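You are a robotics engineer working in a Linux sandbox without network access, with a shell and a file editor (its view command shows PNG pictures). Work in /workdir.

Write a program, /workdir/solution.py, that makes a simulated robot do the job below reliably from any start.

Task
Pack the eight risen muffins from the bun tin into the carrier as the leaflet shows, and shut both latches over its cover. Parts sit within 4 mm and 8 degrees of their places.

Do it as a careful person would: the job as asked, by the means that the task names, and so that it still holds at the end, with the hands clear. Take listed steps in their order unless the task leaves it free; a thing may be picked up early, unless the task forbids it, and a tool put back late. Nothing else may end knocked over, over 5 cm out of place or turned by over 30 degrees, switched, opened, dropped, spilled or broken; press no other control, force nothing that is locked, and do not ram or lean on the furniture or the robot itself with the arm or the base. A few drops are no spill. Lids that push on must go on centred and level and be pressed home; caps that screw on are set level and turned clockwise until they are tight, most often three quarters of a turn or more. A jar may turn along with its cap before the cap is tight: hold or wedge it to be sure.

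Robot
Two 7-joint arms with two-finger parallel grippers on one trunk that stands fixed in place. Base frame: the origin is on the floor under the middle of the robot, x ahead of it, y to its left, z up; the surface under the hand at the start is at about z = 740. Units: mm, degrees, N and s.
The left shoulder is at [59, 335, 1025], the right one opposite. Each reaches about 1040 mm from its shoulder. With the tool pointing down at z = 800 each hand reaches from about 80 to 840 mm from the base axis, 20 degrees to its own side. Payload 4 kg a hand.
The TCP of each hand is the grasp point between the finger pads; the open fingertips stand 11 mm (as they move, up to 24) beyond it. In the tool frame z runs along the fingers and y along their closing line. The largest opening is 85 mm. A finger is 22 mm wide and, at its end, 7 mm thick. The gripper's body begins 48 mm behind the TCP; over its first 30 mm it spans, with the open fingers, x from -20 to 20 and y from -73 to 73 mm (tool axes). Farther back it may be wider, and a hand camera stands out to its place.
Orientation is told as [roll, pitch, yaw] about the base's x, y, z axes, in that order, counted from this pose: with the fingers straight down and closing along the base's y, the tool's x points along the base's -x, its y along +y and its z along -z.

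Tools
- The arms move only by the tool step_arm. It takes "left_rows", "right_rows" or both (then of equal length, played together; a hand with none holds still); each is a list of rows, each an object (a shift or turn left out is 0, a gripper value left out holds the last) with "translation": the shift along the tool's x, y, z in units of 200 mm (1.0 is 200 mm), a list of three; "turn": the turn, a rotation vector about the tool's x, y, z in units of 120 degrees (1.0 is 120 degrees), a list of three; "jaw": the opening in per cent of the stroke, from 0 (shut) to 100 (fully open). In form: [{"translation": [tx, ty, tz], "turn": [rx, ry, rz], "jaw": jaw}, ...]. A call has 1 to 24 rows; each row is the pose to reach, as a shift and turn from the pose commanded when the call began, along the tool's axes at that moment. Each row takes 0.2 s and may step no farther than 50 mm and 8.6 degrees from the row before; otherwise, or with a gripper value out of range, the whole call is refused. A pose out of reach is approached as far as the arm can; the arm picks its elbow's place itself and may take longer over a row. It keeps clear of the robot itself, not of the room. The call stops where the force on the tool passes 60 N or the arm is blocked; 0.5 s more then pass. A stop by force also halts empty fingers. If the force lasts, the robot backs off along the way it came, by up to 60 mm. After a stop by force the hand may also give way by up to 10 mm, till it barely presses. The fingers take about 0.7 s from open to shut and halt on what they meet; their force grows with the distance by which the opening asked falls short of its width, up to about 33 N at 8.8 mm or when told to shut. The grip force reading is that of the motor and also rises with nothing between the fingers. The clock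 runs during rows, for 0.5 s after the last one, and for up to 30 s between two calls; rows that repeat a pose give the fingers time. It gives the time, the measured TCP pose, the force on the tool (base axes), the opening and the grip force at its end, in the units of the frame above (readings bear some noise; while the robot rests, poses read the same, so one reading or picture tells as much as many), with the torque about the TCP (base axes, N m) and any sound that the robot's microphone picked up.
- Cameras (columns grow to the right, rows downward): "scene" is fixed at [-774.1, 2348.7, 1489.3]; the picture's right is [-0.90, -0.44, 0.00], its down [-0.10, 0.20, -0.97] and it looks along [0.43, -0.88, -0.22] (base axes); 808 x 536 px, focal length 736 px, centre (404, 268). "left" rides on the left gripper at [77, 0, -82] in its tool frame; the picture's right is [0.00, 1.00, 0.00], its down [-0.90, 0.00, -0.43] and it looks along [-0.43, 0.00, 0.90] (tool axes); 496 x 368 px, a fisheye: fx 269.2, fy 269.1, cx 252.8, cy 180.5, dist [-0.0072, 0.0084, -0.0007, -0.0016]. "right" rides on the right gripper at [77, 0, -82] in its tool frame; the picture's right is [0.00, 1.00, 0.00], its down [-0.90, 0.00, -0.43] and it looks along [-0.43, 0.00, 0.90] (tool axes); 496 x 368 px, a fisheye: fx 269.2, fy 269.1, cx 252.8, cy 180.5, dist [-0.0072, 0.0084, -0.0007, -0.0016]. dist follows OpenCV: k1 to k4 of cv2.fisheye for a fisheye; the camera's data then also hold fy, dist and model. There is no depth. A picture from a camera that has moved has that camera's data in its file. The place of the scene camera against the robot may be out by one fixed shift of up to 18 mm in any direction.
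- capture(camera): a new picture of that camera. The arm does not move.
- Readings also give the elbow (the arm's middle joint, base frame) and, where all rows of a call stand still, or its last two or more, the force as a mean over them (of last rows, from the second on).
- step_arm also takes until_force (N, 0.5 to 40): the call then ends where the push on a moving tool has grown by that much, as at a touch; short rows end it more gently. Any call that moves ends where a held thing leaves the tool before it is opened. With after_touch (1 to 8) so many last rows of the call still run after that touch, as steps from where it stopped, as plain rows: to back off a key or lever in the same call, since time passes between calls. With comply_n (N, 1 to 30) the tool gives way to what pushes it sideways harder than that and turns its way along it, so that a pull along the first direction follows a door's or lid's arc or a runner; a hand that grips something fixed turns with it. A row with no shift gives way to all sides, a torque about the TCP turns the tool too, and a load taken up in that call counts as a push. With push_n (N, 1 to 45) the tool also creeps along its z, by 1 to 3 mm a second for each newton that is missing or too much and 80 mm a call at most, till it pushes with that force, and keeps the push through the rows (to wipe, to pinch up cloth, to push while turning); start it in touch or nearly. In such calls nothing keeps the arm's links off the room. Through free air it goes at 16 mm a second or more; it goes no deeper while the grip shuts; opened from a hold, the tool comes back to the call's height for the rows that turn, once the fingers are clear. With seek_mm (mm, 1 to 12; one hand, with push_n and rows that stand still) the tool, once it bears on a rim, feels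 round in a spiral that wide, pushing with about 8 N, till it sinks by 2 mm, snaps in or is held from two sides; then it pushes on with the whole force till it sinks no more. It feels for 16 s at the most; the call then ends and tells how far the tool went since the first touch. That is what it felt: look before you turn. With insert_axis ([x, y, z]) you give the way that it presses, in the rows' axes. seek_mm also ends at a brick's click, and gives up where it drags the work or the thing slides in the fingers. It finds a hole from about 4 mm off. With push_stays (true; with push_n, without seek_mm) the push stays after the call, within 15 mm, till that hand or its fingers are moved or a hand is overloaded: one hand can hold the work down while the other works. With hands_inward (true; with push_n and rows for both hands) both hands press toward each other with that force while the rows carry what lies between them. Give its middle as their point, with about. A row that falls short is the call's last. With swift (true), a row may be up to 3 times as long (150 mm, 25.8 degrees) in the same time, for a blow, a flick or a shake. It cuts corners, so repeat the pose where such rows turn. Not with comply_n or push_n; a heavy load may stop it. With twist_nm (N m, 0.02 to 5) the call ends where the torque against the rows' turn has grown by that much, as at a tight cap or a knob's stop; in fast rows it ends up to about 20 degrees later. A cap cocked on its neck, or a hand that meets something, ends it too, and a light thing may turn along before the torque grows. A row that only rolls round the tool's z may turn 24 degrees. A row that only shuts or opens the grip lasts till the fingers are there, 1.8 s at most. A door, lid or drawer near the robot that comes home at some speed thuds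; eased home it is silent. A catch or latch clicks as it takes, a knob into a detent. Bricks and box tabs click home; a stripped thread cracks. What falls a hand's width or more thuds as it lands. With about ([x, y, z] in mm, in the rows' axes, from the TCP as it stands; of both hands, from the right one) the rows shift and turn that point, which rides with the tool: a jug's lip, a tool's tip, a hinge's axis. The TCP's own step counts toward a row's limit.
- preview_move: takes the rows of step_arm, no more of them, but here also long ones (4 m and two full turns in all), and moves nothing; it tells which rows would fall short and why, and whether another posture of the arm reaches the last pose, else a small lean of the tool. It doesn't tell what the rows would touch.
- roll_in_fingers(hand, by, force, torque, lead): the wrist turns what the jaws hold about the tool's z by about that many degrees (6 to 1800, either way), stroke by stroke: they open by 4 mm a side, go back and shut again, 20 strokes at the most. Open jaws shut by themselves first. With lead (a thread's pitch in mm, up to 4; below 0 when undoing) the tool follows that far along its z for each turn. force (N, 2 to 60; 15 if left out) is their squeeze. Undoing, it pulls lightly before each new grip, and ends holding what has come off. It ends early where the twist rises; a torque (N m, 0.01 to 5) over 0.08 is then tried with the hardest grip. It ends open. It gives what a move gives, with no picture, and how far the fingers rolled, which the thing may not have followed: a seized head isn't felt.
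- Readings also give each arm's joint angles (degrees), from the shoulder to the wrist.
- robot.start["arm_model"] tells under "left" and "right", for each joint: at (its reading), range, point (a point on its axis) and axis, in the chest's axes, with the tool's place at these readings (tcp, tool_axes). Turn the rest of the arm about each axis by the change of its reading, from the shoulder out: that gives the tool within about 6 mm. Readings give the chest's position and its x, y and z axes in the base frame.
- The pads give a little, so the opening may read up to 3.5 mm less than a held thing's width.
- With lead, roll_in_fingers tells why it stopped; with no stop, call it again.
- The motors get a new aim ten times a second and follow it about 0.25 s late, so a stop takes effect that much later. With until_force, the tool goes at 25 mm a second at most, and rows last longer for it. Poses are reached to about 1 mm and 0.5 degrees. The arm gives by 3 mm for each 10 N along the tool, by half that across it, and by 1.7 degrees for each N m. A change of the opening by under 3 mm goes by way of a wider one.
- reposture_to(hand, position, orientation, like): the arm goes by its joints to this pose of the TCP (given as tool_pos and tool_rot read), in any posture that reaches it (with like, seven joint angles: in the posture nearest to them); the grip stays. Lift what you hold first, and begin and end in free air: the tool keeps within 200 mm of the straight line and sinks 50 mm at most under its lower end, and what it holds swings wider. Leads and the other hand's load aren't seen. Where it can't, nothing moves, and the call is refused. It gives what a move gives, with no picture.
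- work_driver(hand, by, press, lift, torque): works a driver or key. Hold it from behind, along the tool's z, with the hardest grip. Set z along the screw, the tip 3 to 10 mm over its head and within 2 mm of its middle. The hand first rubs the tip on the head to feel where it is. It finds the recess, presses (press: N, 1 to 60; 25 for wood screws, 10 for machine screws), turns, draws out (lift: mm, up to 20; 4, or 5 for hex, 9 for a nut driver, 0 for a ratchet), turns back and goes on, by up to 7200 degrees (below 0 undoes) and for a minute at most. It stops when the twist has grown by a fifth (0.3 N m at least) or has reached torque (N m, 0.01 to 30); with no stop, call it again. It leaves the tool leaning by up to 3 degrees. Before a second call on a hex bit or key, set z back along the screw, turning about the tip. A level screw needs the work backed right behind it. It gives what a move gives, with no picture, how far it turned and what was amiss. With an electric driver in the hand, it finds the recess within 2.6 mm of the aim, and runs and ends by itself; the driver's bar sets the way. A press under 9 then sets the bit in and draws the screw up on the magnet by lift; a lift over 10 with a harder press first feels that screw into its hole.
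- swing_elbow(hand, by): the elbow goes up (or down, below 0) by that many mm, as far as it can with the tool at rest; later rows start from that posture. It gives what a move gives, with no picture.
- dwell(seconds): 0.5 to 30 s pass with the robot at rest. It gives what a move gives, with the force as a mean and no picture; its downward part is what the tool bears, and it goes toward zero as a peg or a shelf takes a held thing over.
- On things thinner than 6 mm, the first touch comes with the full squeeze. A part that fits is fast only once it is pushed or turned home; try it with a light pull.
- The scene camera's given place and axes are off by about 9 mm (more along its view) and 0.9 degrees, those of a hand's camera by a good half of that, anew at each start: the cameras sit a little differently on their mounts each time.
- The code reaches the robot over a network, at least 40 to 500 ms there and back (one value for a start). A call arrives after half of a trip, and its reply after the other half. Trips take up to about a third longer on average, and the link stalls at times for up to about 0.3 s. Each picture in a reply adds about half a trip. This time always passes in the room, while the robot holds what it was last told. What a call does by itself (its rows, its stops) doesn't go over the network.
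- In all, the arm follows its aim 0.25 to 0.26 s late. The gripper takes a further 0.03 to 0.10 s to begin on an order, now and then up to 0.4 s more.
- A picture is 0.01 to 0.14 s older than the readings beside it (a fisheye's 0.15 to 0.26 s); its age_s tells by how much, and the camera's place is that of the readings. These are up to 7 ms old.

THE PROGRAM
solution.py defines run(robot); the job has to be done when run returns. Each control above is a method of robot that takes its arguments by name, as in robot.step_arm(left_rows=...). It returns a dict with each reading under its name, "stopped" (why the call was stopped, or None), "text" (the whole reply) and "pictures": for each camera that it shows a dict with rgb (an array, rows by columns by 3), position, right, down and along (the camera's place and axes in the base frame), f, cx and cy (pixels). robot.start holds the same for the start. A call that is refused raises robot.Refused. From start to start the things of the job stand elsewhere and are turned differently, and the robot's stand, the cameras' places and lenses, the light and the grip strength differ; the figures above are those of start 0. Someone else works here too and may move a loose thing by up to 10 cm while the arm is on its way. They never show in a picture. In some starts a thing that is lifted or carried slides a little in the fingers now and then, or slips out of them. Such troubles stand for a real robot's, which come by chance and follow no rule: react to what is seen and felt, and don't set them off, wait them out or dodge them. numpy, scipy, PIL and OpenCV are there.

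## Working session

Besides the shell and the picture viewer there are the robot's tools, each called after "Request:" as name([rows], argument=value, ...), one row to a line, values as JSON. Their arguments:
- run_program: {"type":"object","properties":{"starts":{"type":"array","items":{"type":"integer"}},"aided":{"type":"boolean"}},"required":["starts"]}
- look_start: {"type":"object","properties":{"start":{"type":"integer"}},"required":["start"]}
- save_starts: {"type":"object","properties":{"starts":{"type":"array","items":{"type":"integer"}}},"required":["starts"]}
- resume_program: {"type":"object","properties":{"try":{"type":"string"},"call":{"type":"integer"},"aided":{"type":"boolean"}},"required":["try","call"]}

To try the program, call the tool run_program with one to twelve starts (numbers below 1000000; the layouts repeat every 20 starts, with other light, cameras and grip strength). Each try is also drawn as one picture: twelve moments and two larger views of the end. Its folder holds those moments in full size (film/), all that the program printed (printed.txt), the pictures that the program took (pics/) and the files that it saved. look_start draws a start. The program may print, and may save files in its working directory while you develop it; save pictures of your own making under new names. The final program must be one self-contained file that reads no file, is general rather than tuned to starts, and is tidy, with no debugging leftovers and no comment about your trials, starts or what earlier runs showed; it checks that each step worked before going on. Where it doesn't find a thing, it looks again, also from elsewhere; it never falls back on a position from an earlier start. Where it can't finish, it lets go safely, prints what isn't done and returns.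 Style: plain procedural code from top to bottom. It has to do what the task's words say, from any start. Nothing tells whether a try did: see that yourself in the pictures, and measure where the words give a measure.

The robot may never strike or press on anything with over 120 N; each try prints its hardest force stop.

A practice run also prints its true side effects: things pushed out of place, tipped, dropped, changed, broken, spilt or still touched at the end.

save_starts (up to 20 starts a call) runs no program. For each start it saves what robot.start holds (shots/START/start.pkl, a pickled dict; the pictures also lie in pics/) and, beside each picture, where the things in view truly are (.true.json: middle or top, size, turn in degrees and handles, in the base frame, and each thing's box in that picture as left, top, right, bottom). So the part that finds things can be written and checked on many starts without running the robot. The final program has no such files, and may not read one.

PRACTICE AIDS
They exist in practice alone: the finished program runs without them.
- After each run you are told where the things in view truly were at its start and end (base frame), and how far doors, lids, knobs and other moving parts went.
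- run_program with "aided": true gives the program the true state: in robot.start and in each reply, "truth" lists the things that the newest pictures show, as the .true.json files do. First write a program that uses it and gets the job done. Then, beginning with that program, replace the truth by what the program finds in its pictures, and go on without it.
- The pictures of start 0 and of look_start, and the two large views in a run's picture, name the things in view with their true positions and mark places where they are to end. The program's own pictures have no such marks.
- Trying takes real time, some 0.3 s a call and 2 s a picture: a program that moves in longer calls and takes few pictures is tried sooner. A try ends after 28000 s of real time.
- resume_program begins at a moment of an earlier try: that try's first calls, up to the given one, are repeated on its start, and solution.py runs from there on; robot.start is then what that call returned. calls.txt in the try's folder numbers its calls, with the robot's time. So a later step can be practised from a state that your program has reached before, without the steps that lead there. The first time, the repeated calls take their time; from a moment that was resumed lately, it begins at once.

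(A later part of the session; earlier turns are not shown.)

Request:
run_program(starts=[330,331,332,333,334,335,336,337,338,339])

```text
start 330: the program ran to its end; ended at 599 s after 337 calls; force stops 0; side effects: none; picture: runs/051_start330/film.png
truly, at the start (base frame, mm): carrier base middle [369.0, -121.0, 751.0], turned 93.0 degrees; flat deck middle [345.0, -379.0, 756.0], turned -87.0 degrees; legged deck middle [540.0, -382.0, 779.0], turned 95.0 degrees; small red muffin middle [312.0, 283.0, 756.0], turned 17.0 degrees; small yellow muffin middle [412.0, 283.0, 756.0], turned 122.0 degrees; small red muffin middle [635.0, 66.0, 756.0], turned -27.0 degrees; small yellow muffin middle [593.0, -94.0, 756.0], turned 8.0 degrees; small green muffin middle [587.0, 204.0, 756.0], turned -163.0 degrees; small pink muffin middle [347.0, 42.0, 759.0], turned 78.0 degrees; small green muffin middle [420.0, 42.0, 759.0], turned 125.0 degrees; small pink muffin middle [503.0, 298.0, 756.0], turned -69.0 degrees; carrier cover middle [493.0, -654.0, 801.0], turned 44.0 degrees; sunken muffin middle [420.0, 115.0, 755.0], turned 12.0 degrees; carrier left latch middle [374.0, -235.0, 755.0], turned to 65.0 degrees (shut 0.0, open 65.0); bun tin middle [420.0, 115.0, 748.0], turned -90.0 degrees; carrier right latch middle [364.0, -7.0, 756.0], turned to 59.6 degrees (shut 0.0, open 65.0)
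truly, at the end (base frame, mm): carrier base middle [369.0, -120.0, 751.0], turned 93.0 degrees; flat deck middle [369.0, -121.0, 760.0], turned 3.0 degrees; legged deck middle [368.0, -120.0, 786.0], turned -177.0 degrees; small red muffin middle [410.0, -159.0, 763.0], turned -25.0 degrees; small yellow muffin middle [407.0, -79.0, 763.0], turned 101.0 degrees; small red muffin middle [327.0, -83.0, 763.0], turned -24.0 degrees; small yellow muffin middle [331.0, -163.0, 763.0], turned 11.0 degrees; small green muffin middle [410.0, -159.0, 812.0], turned -175.0 degrees; small pink muffin middle [331.0, -162.0, 812.0], turned -9.0 degrees; small green muffin middle [327.0, -83.0, 812.0], turned 112.0 degrees; small pink muffin middle [406.0, -79.0, 812.0], turned -97.0 degrees; carrier cover middle [369.0, -120.0, 817.0], turned 93.0 degrees; carrier left latch middle [374.0, -219.0, 763.0], turned to 0.1 degrees (shut 0.0, open 65.0); carrier right latch middle [364.0, -21.0, 763.0], turned to 0.0 degrees (shut 0.0, open 65.0); sunken muffin middle [420.0, 115.0, 755.0], turned 12.0 degrees; bun tin middle [420.0, 115.0, 748.0], turned -90.0 degrees
truly, parts that move: carrier left latch turns from 0 (shut) to 65 (open) degrees: 65 at the start, 0.1 to 65 on the way, 0.1 at the end; carrier right latch turns from 0 (shut) to 65 (open) degrees: 59.6 at the start, 0 to 59.7 on the way, 0 at the end
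flat deck: lost from the fingers
Not seated yet: flat deck
Done: the muffins are packed and both latches are shut.

start 331: the program ran to its end; ended at 525 s after 301 calls; force stops 0; side effects: none; picture: runs/051_start331/film.png
truly, at the start (base frame, mm): carrier base middle [432.0, -122.0, 751.0], turned 84.0 degrees; flat deck middle [335.0, -353.0, 756.0], turned -88.0 degrees; legged deck middle [536.0, -345.0, 779.0], turned -89.0 degrees; small red muffin middle [347.0, 165.0, 759.0], turned -35.0 degrees; small yellow muffin middle [464.0, 350.0, 756.0], turned 40.0 degrees; small red muffin middle [614.0, 141.0, 756.0], turned -11.0 degrees; small yellow muffin middle [493.0, 165.0, 759.0], turned 106.0 degrees; small green muffin middle [285.0, 346.0, 756.0], turned 153.0 degrees; small pink muffin middle [347.0, 92.0, 759.0], turned 78.0 degrees; small green muffin middle [575.0, 44.0, 756.0], turned 71.0 degrees; small pink muffin middle [591.0, 241.0, 756.0], turned 158.0 degrees; carrier cover middle [514.0, -593.0, 801.0], turned 123.0 degrees; carrier left latch middle [420.0, -236.0, 755.0], turned to 65.0 degrees (shut 0.0, open 65.0); carrier right latch middle [444.0, -8.0, 755.0], turned to 65.0 degrees (shut 0.0, open 65.0); carrier leaflet middle [770.0, -137.0, 873.0], turned -97.0 degrees; sunken muffin middle [420.0, 165.0, 755.0], turned 12.0 degrees
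truly, at the end (base frame, mm): carrier base middle [432.0, -122.0, 751.0], turned 84.0 degrees; flat deck middle [433.0, -123.0, 760.0], turned -6.0 degrees; legged deck middle [434.0, -123.0, 786.0], turned -6.0 degrees; small red muffin middle [398.0, -79.0, 763.0], turned -41.0 degrees; small yellow muffin middle [477.0, -88.0, 763.0], turned 18.0 degrees; small red muffin middle [468.0, -168.0, 763.0], turned -33.0 degrees; small yellow muffin middle [389.0, -159.0, 763.0], turned 98.0 degrees; small green muffin middle [468.0, -167.0, 812.0], turned 101.0 degrees; small pink muffin middle [389.0, -157.0, 812.0], turned 41.0 degrees; small green muffin middle [398.0, -79.0, 812.0], turned 78.0 degrees; small pink muffin middle [478.0, -88.0, 812.0], turned 137.0 degrees; carrier cover middle [432.0, -122.0, 817.0], turned -96.0 degrees; carrier left latch middle [422.0, -221.0, 763.0], turned to 0.1 degrees (shut 0.0, open 65.0); carrier right latch middle [443.0, -23.0, 763.0], turned to 0.0 degrees (shut 0.0, open 65.0); carrier leaflet middle [770.0, -137.0, 873.0], turned -97.0 degrees; folded blue t-shirt middle [592.0, 571.0, 771.0], turned -89.0 degrees
truly, parts that move: carrier left latch turns from 0 (shut) to 65 (open) degrees: 65 at the start, 0.1 to 65 on the way, 0.1 at the end; carrier right latch turns from 0 (shut) to 65 (open) degrees: 65 at the start, 0 to 65 on the way, 0 at the end
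Done: the muffins are packed and both latches are shut.

start 332: the program ran to its end; ended at 620 s after 331 calls; force stops 0; side effects: none; picture: runs/051_start332/film.png
truly, at the start (base frame, mm): carrier base middle [471.0, -267.0, 751.0], turned 28.0 degrees; flat deck middle [411.0, -506.0, 756.0], turned -93.0 degrees; legged deck middle [592.0, -503.0, 779.0], turned -90.0 degrees; small red muffin middle [448.0, 188.0, 756.0], turned -66.0 degrees; small yellow muffin middle [340.0, 211.0, 756.0], turned -125.0 degrees; small red muffin middle [682.0, 77.0, 756.0], turned 61.0 degrees; small yellow muffin middle [630.0, -36.0, 756.0], turned 20.0 degrees; small green muffin middle [397.0, 88.0, 759.0], turned -7.0 degrees; small pink muffin middle [397.0, -58.0, 759.0], turned 78.0 degrees; small green muffin middle [470.0, -58.0, 759.0], turned 125.0 degrees; small pink muffin middle [665.0, 169.0, 756.0], turned -53.0 degrees; carrier cover middle [458.0, -733.0, 801.0], turned 28.0 degrees; sunken muffin middle [470.0, 15.0, 755.0], turned 12.0 degrees; bun tin middle [470.0, 15.0, 748.0], turned -90.0 degrees; carrier left latch middle [370.0, -322.0, 755.0], turned to 65.0 degrees (shut 0.0, open 65.0); carrier right latch middle [572.0, -213.0, 755.0], turned to 65.0 degrees (shut 0.0, open 65.0)
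truly, at the end (base frame, mm): carrier base middle [471.0, -267.0, 751.0], turned 28.0 degrees; flat deck middle [471.0, -268.0, 760.0], turned -62.0 degrees; legged deck middle [471.0, -267.0, 786.0], turned -62.0 degrees; small red muffin middle [455.0, -322.0, 763.0], turned -114.0 degrees; small yellow muffin middle [525.0, -285.0, 763.0], turned -171.0 degrees; small red muffin middle [487.0, -214.0, 763.0], turned 74.0 degrees; small yellow muffin middle [418.0, -251.0, 763.0], turned 4.0 degrees; small green muffin middle [454.0, -321.0, 812.0], turned -52.0 degrees; small pink muffin middle [418.0, -251.0, 812.0], turned 45.0 degrees; small green muffin middle [487.0, -213.0, 812.0], turned 107.0 degrees; small pink muffin middle [525.0, -284.0, 812.0], turned -99.0 degrees; carrier cover middle [471.0, -267.0, 817.0], turned 28.0 degrees; carrier left latch middle [384.0, -314.0, 763.0], turned to 0.1 degrees (shut 0.0, open 65.0); carrier right latch middle [559.0, -221.0, 763.0], turned to 0.0 degrees (shut 0.0, open 65.0)
truly, parts that move: carrier left latch turns from 0 (shut) to 65 (open) degrees: 65 at the start, 0.1 to 65 on the way, 0.1 at the end; carrier right latch turns from 0 (shut) to 65 (open) degrees: 65 at the start, 0 to 65 on the way, 0 at the end
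flat deck: not gripped
Not seated yet: flat deck
Done: the muffins are packed and both latches are shut.

start 333: the program ran to its end; ended at 512 s after 302 calls; force stops 0; side effects: none; picture: runs/051_start333/film.png
truly, at the start (base frame, mm): carrier base middle [443.0, -123.0, 751.0], turned -103.0 degrees; flat deck middle [299.0, -363.0, 756.0], turned -89.0 degrees; legged deck middle [505.0, -403.0, 779.0], turned -10.0 degrees; small red muffin middle [297.0, 165.0, 759.0], turned -35.0 degrees; small yellow muffin middle [278.0, 20.0, 756.0], turned -89.0 degrees; small red muffin middle [577.0, 201.0, 756.0], turned 4.0 degrees; small yellow muffin middle [530.0, 58.0, 756.0], turned -55.0 degrees; small green muffin middle [352.0, 335.0, 756.0], turned 178.0 degrees; small pink muffin middle [271.0, -57.0, 756.0], turned 171.0 degrees; small green muffin middle [370.0, 92.0, 759.0], turned 125.0 degrees; small pink muffin middle [529.0, 325.0, 756.0], turned -152.0 degrees; carrier cover middle [375.0, -637.0, 801.0], turned -108.0 degrees; carrier right latch middle [418.0, -235.0, 755.0], turned to 65.0 degrees (shut 0.0, open 65.0); carrier leaflet middle [713.0, -195.0, 873.0], turned -89.0 degrees; sunken muffin middle [370.0, 165.0, 755.0], turned 12.0 degrees; carrier left latch middle [469.0, -11.0, 755.0], turned to 65.0 degrees (shut 0.0, open 65.0)
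truly, at the end (base frame, mm): carrier base middle [443.0, -122.0, 751.0], turned -103.0 degrees; flat deck middle [444.0, -124.0, 760.0], turned -13.0 degrees; legged deck middle [444.0, -124.0, 786.0], turned 77.0 degrees; small red muffin middle [414.0, -76.0, 763.0], turned -48.0 degrees; small yellow muffin middle [396.0, -154.0, 763.0], turned -132.0 degrees; small red muffin middle [473.0, -172.0, 763.0], turned -24.0 degrees; small yellow muffin middle [492.0, -94.0, 763.0], turned -69.0 degrees; small green muffin middle [474.0, -171.0, 812.0], turned 134.0 degrees; small pink muffin middle [396.0, -153.0, 812.0], turned 143.0 degrees; small green muffin middle [414.0, -76.0, 812.0], turned 96.0 degrees; small pink muffin middle [492.0, -94.0, 812.0], turned 179.0 degrees; carrier cover middle [444.0, -124.0, 817.0], turned -103.0 degrees; carrier right latch middle [421.0, -219.0, 763.0], turned to 0.1 degrees (shut 0.0, open 65.0); carrier left latch middle [466.0, -26.0, 763.0], turned to 0.0 degrees (shut 0.0, open 65.0); carrier leaflet middle [713.0, -195.0, 873.0], turned -89.0 degrees; folded blue t-shirt middle [542.0, 571.0, 771.0], turned -89.0 degrees
truly, parts that move: carrier right latch turns from 0 (shut) to 65 (open) degrees: 65 at the start, 0.1 to 65 on the way, 0.1 at the end; carrier left latch turns from 0 (shut) to 65 (open) degrees: 65 at the start, 0 to 65 on the way, 0 at the end
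Done: the muffins are packed and both latches are shut.

start 334: the program ran to its end; ended at 705 s after 352 calls; force stops 0; side effects: none; picture: runs/051_start334/film.png
truly, at the start (base frame, mm): carrier base middle [408.0, -246.0, 751.0], turned -87.0 degrees; flat deck middle [341.0, -489.0, 756.0], turned -91.0 degrees; legged deck middle [533.0, -486.0, 779.0], turned -95.0 degrees; small red muffin middle [412.0, 207.0, 756.0], turned 104.0 degrees; small yellow muffin middle [420.0, 88.0, 759.0], turned 40.0 degrees; small red muffin middle [598.0, 38.0, 756.0], turned -59.0 degrees; small yellow muffin middle [493.0, 15.0, 759.0], turned 106.0 degrees; small green muffin middle [347.0, 88.0, 759.0], turned -7.0 degrees; small pink muffin middle [576.0, -91.0, 756.0], turned -103.0 degrees; small green muffin middle [420.0, -58.0, 759.0], turned 125.0 degrees; small pink muffin middle [582.0, 182.0, 756.0], turned 136.0 degrees; carrier cover middle [458.0, -732.0, 801.0], turned 58.0 degrees; carrier right latch middle [413.0, -361.0, 755.0], turned to 65.0 degrees (shut 0.0, open 65.0); carrier left latch middle [402.0, -132.0, 755.0], turned to 65.0 degrees (shut 0.0, open 65.0); carrier leaflet middle [750.0, -257.0, 873.0], turned -89.0 degrees; sunken muffin middle [420.0, 15.0, 755.0], turned 12.0 degrees
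truly, at the end (base frame, mm): carrier base middle [408.0, -247.0, 751.0], turned -87.0 degrees; flat deck middle [407.0, -247.0, 760.0], turned -87.0 degrees; legged deck middle [407.0, -246.0, 786.0], turned -87.0 degrees; small red muffin middle [449.0, -284.0, 763.0], turned 61.0 degrees; small yellow muffin middle [445.0, -205.0, 763.0], turned 42.0 degrees; small red muffin middle [366.0, -208.0, 763.0], turned -72.0 degrees; small yellow muffin middle [369.0, -289.0, 763.0], turned 108.0 degrees; small green muffin middle [449.0, -284.0, 812.0], turned -50.0 degrees; small pink muffin middle [369.0, -288.0, 812.0], turned -85.0 degrees; small green muffin middle [366.0, -208.0, 812.0], turned 113.0 degrees; small pink muffin middle [444.0, -204.0, 812.0], turned 103.0 degrees; carrier cover middle [407.0, -247.0, 817.0], turned 93.0 degrees; carrier right latch middle [413.0, -346.0, 763.0], turned to 0.1 degrees (shut 0.0, open 65.0); carrier left latch middle [403.0, -147.0, 763.0], turned to 0.0 degrees (shut 0.0, open 65.0); carrier leaflet middle [750.0, -257.0, 873.0], turned -89.0 degrees; sunken muffin middle [420.0, 15.0, 755.0], turned 12.0 degrees
truly, parts that move: carrier right latch turns from 0 (shut) to 65 (open) degrees: 65 at the start, 0.1 to 65 on the way, 0.1 at the end; carrier left latch turns from 0 (shut) to 65 (open) degrees: 65 at the start, 0 to 65 on the way, 0 at the end
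Not seated yet: pink
Not seated yet: pink
Done: the muffins are packed and both latches are shut.

start 335: the program ran to its end; ended at 645 s after 373 calls; force stops 0; side effects: none; picture: runs/051_start335/film.png
truly, at the start (base frame, mm): carrier base middle [505.0, -161.0, 751.0], turned -93.0 degrees; flat deck middle [397.0, -384.0, 756.0], turned -80.0 degrees; legged deck middle [605.0, -377.0, 779.0], turned 99.0 degrees; small red muffin middle [397.0, 115.0, 759.0], turned -35.0 degrees; small yellow muffin middle [351.0, 299.0, 756.0], turned -10.0 degrees; small red muffin middle [639.0, 49.0, 756.0], turned -173.0 degrees; small yellow muffin middle [335.0, -64.0, 756.0], turned -21.0 degrees; small green muffin middle [656.0, 161.0, 756.0], turned -120.0 degrees; small pink muffin middle [670.0, -62.0, 756.0], turned -96.0 degrees; small green muffin middle [470.0, 42.0, 759.0], turned 125.0 degrees; small pink muffin middle [474.0, 287.0, 756.0], turned -9.0 degrees; carrier cover middle [495.0, -640.0, 801.0], turned 164.0 degrees; carrier right latch middle [499.0, -276.0, 755.0], turned to 65.0 degrees (shut 0.0, open 65.0); sunken muffin middle [470.0, 115.0, 755.0], turned 12.0 degrees; bun tin middle [470.0, 115.0, 748.0], turned -90.0 degrees; carrier left latch middle [510.0, -47.0, 755.0], turned to 65.0 degrees (shut 0.0, open 65.0)
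truly, at the end (base frame, mm): carrier base middle [505.0, -160.0, 751.0], turned -93.0 degrees; flat deck middle [505.0, -160.0, 760.0], turned -3.0 degrees; legged deck middle [505.0, -161.0, 786.0], turned 87.0 degrees; small red muffin middle [543.0, -202.0, 763.0], turned -37.0 degrees; small yellow muffin middle [547.0, -123.0, 763.0], turned -59.0 degrees; small red muffin middle [467.0, -118.0, 763.0], turned -175.0 degrees; small yellow muffin middle [462.0, -198.0, 763.0], turned -55.0 degrees; small green muffin middle [542.0, -203.0, 812.0], turned -137.0 degrees; small pink muffin middle [463.0, -197.0, 812.0], turned -112.0 degrees; small green muffin middle [466.0, -119.0, 812.0], turned 107.0 degrees; small pink muffin middle [546.0, -122.0, 812.0], turned -41.0 degrees; carrier cover middle [505.0, -159.0, 817.0], turned -93.0 degrees; carrier right latch middle [500.0, -259.0, 763.0], turned to 0.1 degrees (shut 0.0, open 65.0); carrier left latch middle [510.0, -61.0, 763.0], turned to 0.0 degrees (shut 0.0, open 65.0); carrier leaflet middle [813.0, -72.0, 873.0], turned -90.0 degrees
truly, parts that move: carrier right latch turns from 0 (shut) to 65 (open) degrees: 65 at the start, 0.1 to 65 on the way, 0.1 at the end; carrier left latch turns from 0 (shut) to 65 (open) degrees: 65 at the start, 0 to 65 on the way, 0 at the end
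legged deck: lost from the fingers
Not seated yet: legged deck
pink: not gripped
Not seated yet: pink, pink, green, green
Done: the muffins are packed and both latches are shut.

start 336: the program ran to its end; ended at 593 s after 336 calls; force stops 0; side effects: none; picture: runs/051_start336/film.png
truly, at the start (base frame, mm): carrier base middle [456.0, -141.0, 751.0], turned 179.0 degrees; flat deck middle [280.0, -366.0, 756.0], turned -90.0 degrees; legged deck middle [478.0, -355.0, 779.0], turned -90.0 degrees; small red muffin middle [541.0, 72.0, 756.0], turned -107.0 degrees; small yellow muffin middle [370.0, 238.0, 759.0], turned 40.0 degrees; small red muffin middle [450.0, 12.0, 756.0], turned -26.0 degrees; small yellow muffin middle [272.0, -63.0, 756.0], turned 0.0 degrees; small green muffin middle [523.0, 163.0, 756.0], turned 6.0 degrees; small pink muffin middle [269.0, 24.0, 756.0], turned 107.0 degrees; small green muffin middle [326.0, 348.0, 756.0], turned 69.0 degrees; small pink muffin middle [509.0, 323.0, 756.0], turned 25.0 degrees; carrier cover middle [400.0, -598.0, 801.0], turned 31.0 degrees; carrier left latch middle [570.0, -142.0, 755.0], turned to 65.0 degrees (shut 0.0, open 65.0); sunken muffin middle [370.0, 165.0, 755.0], turned 12.0 degrees; carrier leaflet middle [718.0, -160.0, 873.0], turned -93.0 degrees; bun tin middle [370.0, 165.0, 748.0], turned -90.0 degrees
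truly, at the end (base frame, mm): carrier base middle [458.0, -141.0, 751.0], turned 179.0 degrees; flat deck middle [457.0, -140.0, 760.0], turned -90.0 degrees; legged deck middle [458.0, -141.0, 786.0], turned -90.0 degrees; small red muffin middle [417.0, -180.0, 763.0], turned -123.0 degrees; small yellow muffin middle [497.0, -181.0, 763.0], turned -5.0 degrees; small red muffin middle [498.0, -101.0, 763.0], turned -57.0 degrees; small yellow muffin middle [418.0, -101.0, 763.0], turned -13.0 degrees; small green muffin middle [499.0, -102.0, 812.0], turned 20.0 degrees; small pink muffin middle [419.0, -101.0, 812.0], turned 78.0 degrees; small green muffin middle [419.0, -180.0, 812.0], turned 38.0 degrees; small pink muffin middle [498.0, -181.0, 812.0], turned -6.0 degrees; carrier cover middle [458.0, -141.0, 817.0], turned -1.0 degrees; carrier right latch middle [359.0, -140.0, 763.0], turned to 0.1 degrees (shut 0.0, open 65.0); carrier left latch middle [558.0, -142.0, 763.0], turned to 0.0 degrees (shut 0.0, open 65.0); carrier leaflet middle [718.0, -160.0, 873.0], turned -93.0 degrees; folded blue t-shirt middle [542.0, 571.0, 771.0], turned -89.0 degrees
truly, parts that move: carrier left latch turns from 0 (shut) to 65 (open) degrees: 65 at the start, 0 to 65 on the way, 0 at the end; carrier right latch turns from 0 (shut) to 65 (open) degrees: 65 at the start, 0.1 to 65 on the way, 0.1 at the end
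yellow: not gripped
Not seated yet: yellow, yellow, red, red
Done: the muffins are packed and both latches are shut.

start 337: the program ran to its end; ended at 513 s after 303 calls; force stops 0; side effects: none; picture: runs/051_start337/film.png
truly, at the start (base frame, mm): carrier base middle [520.0, -137.0, 751.0], turned 96.0 degrees; flat deck middle [351.0, -377.0, 756.0], turned -93.0 degrees; legged deck middle [543.0, -354.0, 779.0], turned -85.0 degrees; small red muffin middle [560.0, 47.0, 756.0], turned 65.0 degrees; small yellow muffin middle [420.0, 238.0, 759.0], turned 40.0 degrees; small red muffin middle [324.0, -39.0, 756.0], turned -12.0 degrees; small yellow muffin middle [576.0, 157.0, 756.0], turned 76.0 degrees; small green muffin middle [426.0, 348.0, 756.0], turned 144.0 degrees; small pink muffin middle [360.0, -140.0, 756.0], turned -113.0 degrees; small green muffin middle [420.0, 92.0, 759.0], turned 125.0 degrees; small pink muffin middle [493.0, 238.0, 759.0], turned -54.0 degrees; carrier cover middle [486.0, -598.0, 801.0], turned -177.0 degrees; carrier left latch middle [532.0, -251.0, 755.0], turned to 65.0 degrees (shut 0.0, open 65.0); carrier leaflet middle [750.0, -188.0, 873.0], turned -90.0 degrees; carrier right latch middle [507.0, -23.0, 755.0], turned to 65.0 degrees (shut 0.0, open 65.0); sunken muffin middle [420.0, 165.0, 755.0], turned 12.0 degrees
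truly, at the end (base frame, mm): carrier base middle [520.0, -136.0, 751.0], turned 96.0 degrees; flat deck middle [519.0, -136.0, 760.0], turned -84.0 degrees; legged deck middle [520.0, -137.0, 786.0], turned -84.0 degrees; small red muffin middle [564.0, -171.0, 763.0], turned -4.0 degrees; small yellow muffin middle [555.0, -92.0, 763.0], turned 46.0 degrees; small red muffin middle [476.0, -100.0, 763.0], turned -36.0 degrees; small yellow muffin middle [484.0, -180.0, 763.0], turned 98.0 degrees; small green muffin middle [564.0, -172.0, 812.0], turned 106.0 degrees; small pink muffin middle [484.0, -180.0, 812.0], turned -121.0 degrees; small green muffin middle [476.0, -101.0, 812.0], turned 101.0 degrees; small pink muffin middle [556.0, -93.0, 812.0], turned -78.0 degrees; carrier cover middle [520.0, -136.0, 817.0], turned -84.0 degrees; carrier left latch middle [530.0, -235.0, 763.0], turned to 0.1 degrees (shut 0.0, open 65.0); carrier leaflet middle [750.0, -188.0, 873.0], turned -90.0 degrees; carrier right latch middle [509.0, -37.0, 763.0], turned to 0.0 degrees (shut 0.0, open 65.0); folded blue t-shirt middle [592.0, 571.0, 771.0], turned -89.0 degrees
truly, parts that move: carrier left latch turns from 0 (shut) to 65 (open) degrees: 65 at the start, 0.1 to 65 on the way, 0.1 at the end; carrier right latch turns from 0 (shut) to 65 (open) degrees: 65 at the start, 0 to 65 on the way, 0 at the end
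Done: the muffins are packed and both latches are shut.

start 338: the program ran to its end; ended at 647 s after 301 calls; force stops 0; side effects: none; picture: runs/051_start338/film.png
truly, at the start (base frame, mm): carrier base middle [391.0, -266.0, 751.0], turned -163.0 degrees; flat deck middle [349.0, -489.0, 756.0], turned -95.0 degrees; legged deck middle [543.0, -486.0, 779.0], turned -87.0 degrees; small red muffin middle [347.0, 15.0, 759.0], turned -35.0 degrees; small yellow muffin middle [589.0, -52.0, 756.0], turned 120.0 degrees; small red muffin middle [581.0, 58.0, 756.0], turned -82.0 degrees; small yellow muffin middle [296.0, 195.0, 756.0], turned 44.0 degrees; small green muffin middle [347.0, 88.0, 759.0], turned -7.0 degrees; small pink muffin middle [588.0, -274.0, 756.0], turned 54.0 degrees; small green muffin middle [420.0, -58.0, 759.0], turned 125.0 degrees; small pink muffin middle [550.0, 198.0, 756.0], turned 149.0 degrees; carrier cover middle [441.0, -706.0, 801.0], turned 97.0 degrees; sunken muffin middle [420.0, 15.0, 755.0], turned 12.0 degrees; bun tin middle [420.0, 15.0, 748.0], turned -90.0 degrees; carrier left latch middle [500.0, -233.0, 755.0], turned to 65.0 degrees (shut 0.0, open 65.0); carrier leaflet middle [767.0, -266.0, 873.0], turned -84.0 degrees
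truly, at the end (base frame, mm): carrier base middle [390.0, -266.0, 751.0], turned -163.0 degrees; flat deck middle [390.0, -266.0, 760.0], turned -73.0 degrees; legged deck middle [390.0, -266.0, 786.0], turned -73.0 degrees; small red muffin middle [417.0, -217.0, 763.0], turned -18.0 degrees; small yellow muffin middle [341.0, -241.0, 763.0], turned 121.0 degrees; small red muffin middle [364.0, -316.0, 763.0], turned -65.0 degrees; small yellow muffin middle [440.0, -293.0, 763.0], turned -15.0 degrees; small green muffin middle [364.0, -316.0, 812.0], turned -50.0 degrees; small pink muffin middle [341.0, -241.0, 812.0], turned 72.0 degrees; small green muffin middle [417.0, -217.0, 812.0], turned 112.0 degrees; small pink muffin middle [440.0, -293.0, 812.0], turned 137.0 degrees; carrier cover middle [391.0, -267.0, 817.0], turned -163.0 degrees; carrier right latch middle [295.0, -295.0, 763.0], turned to 0.1 degrees (shut 0.0, open 65.0); carrier left latch middle [485.0, -237.0, 763.0], turned to 0.0 degrees (shut 0.0, open 65.0)
truly, parts that move: carrier left latch turns from 0 (shut) to 65 (open) degrees: 65 at the start, 0 to 65 on the way, 0 at the end; carrier right latch turns from 0 (shut) to 65 (open) degrees: 65 at the start, 0.1 to 65 on the way, 0.1 at the end
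Done: the muffins are packed and both latches are shut.

start 339: the program ran to its end; ended at 582 s after 339 calls; force stops 0; side effects: none; picture: runs/051_start339/film.png
truly, at the start (base frame, mm): carrier base middle [439.0, -279.0, 751.0], turned -10.0 degrees; flat deck middle [307.0, -512.0, 756.0], turned -93.0 degrees; legged deck middle [507.0, -502.0, 779.0], turned -80.0 degrees; small red muffin middle [297.0, 15.0, 759.0], turned -35.0 degrees; small yellow muffin middle [550.0, -71.0, 756.0], turned -68.0 degrees; small red muffin middle [443.0, -58.0, 759.0], turned 31.0 degrees; small yellow muffin middle [443.0, 15.0, 759.0], turned 106.0 degrees; small green muffin middle [376.0, 181.0, 756.0], turned 13.0 degrees; small pink muffin middle [261.0, -167.0, 756.0], turned 103.0 degrees; small green muffin middle [370.0, -58.0, 759.0], turned 125.0 degrees; small pink muffin middle [613.0, 87.0, 756.0], turned -47.0 degrees; carrier cover middle [432.0, -764.0, 801.0], turned 156.0 degrees; sunken muffin middle [370.0, 15.0, 755.0], turned 12.0 degrees; bun tin middle [370.0, 15.0, 748.0], turned -90.0 degrees; carrier right latch middle [551.0, -300.0, 755.0], turned to 65.0 degrees (shut 0.0, open 65.0); carrier leaflet middle [715.0, -273.0, 873.0], turned -90.0 degrees
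truly, at the end (base frame, mm): carrier base middle [439.0, -279.0, 751.0], turned -10.0 degrees; flat deck middle [440.0, -280.0, 760.0], turned -11.0 degrees; legged deck middle [440.0, -279.0, 786.0], turned -11.0 degrees; small red muffin middle [486.0, -247.0, 763.0], turned -45.0 degrees; small yellow muffin middle [470.0, -326.0, 763.0], turned -93.0 degrees; small red muffin middle [393.0, -311.0, 763.0], turned 22.0 degrees; small yellow muffin middle [407.0, -233.0, 763.0], turned 94.0 degrees; small green muffin middle [486.0, -247.0, 812.0], turned -27.0 degrees; small pink muffin middle [472.0, -326.0, 812.0], turned 64.0 degrees; small green muffin middle [394.0, -310.0, 812.0], turned 89.0 degrees; small pink muffin middle [408.0, -233.0, 812.0], turned -72.0 degrees; carrier cover middle [440.0, -278.0, 817.0], turned 169.0 degrees; carrier right latch middle [537.0, -297.0, 763.0], turned to 0.1 degrees (shut 0.0, open 65.0); carrier leaflet middle [715.0, -273.0, 873.0], turned -90.0 degrees; carrier left latch middle [342.0, -261.0, 763.0], turned to 0.0 degrees (shut 0.0, open 65.0); folded blue t-shirt middle [542.0, 421.0, 771.0], turned -89.0 degrees
truly, parts that move: carrier right latch turns from 0 (shut) to 65 (open) degrees: 65 at the start, 0.1 to 65 on the way, 0.1 at the end; carrier left latch turns from 0 (shut) to 65 (open) degrees: 65 at the start, 0 to 65 on the way, 0 at the end
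legged deck: not gripped
Not seated yet: legged deck
Done: the muffins are packed and both latches are shut.
```

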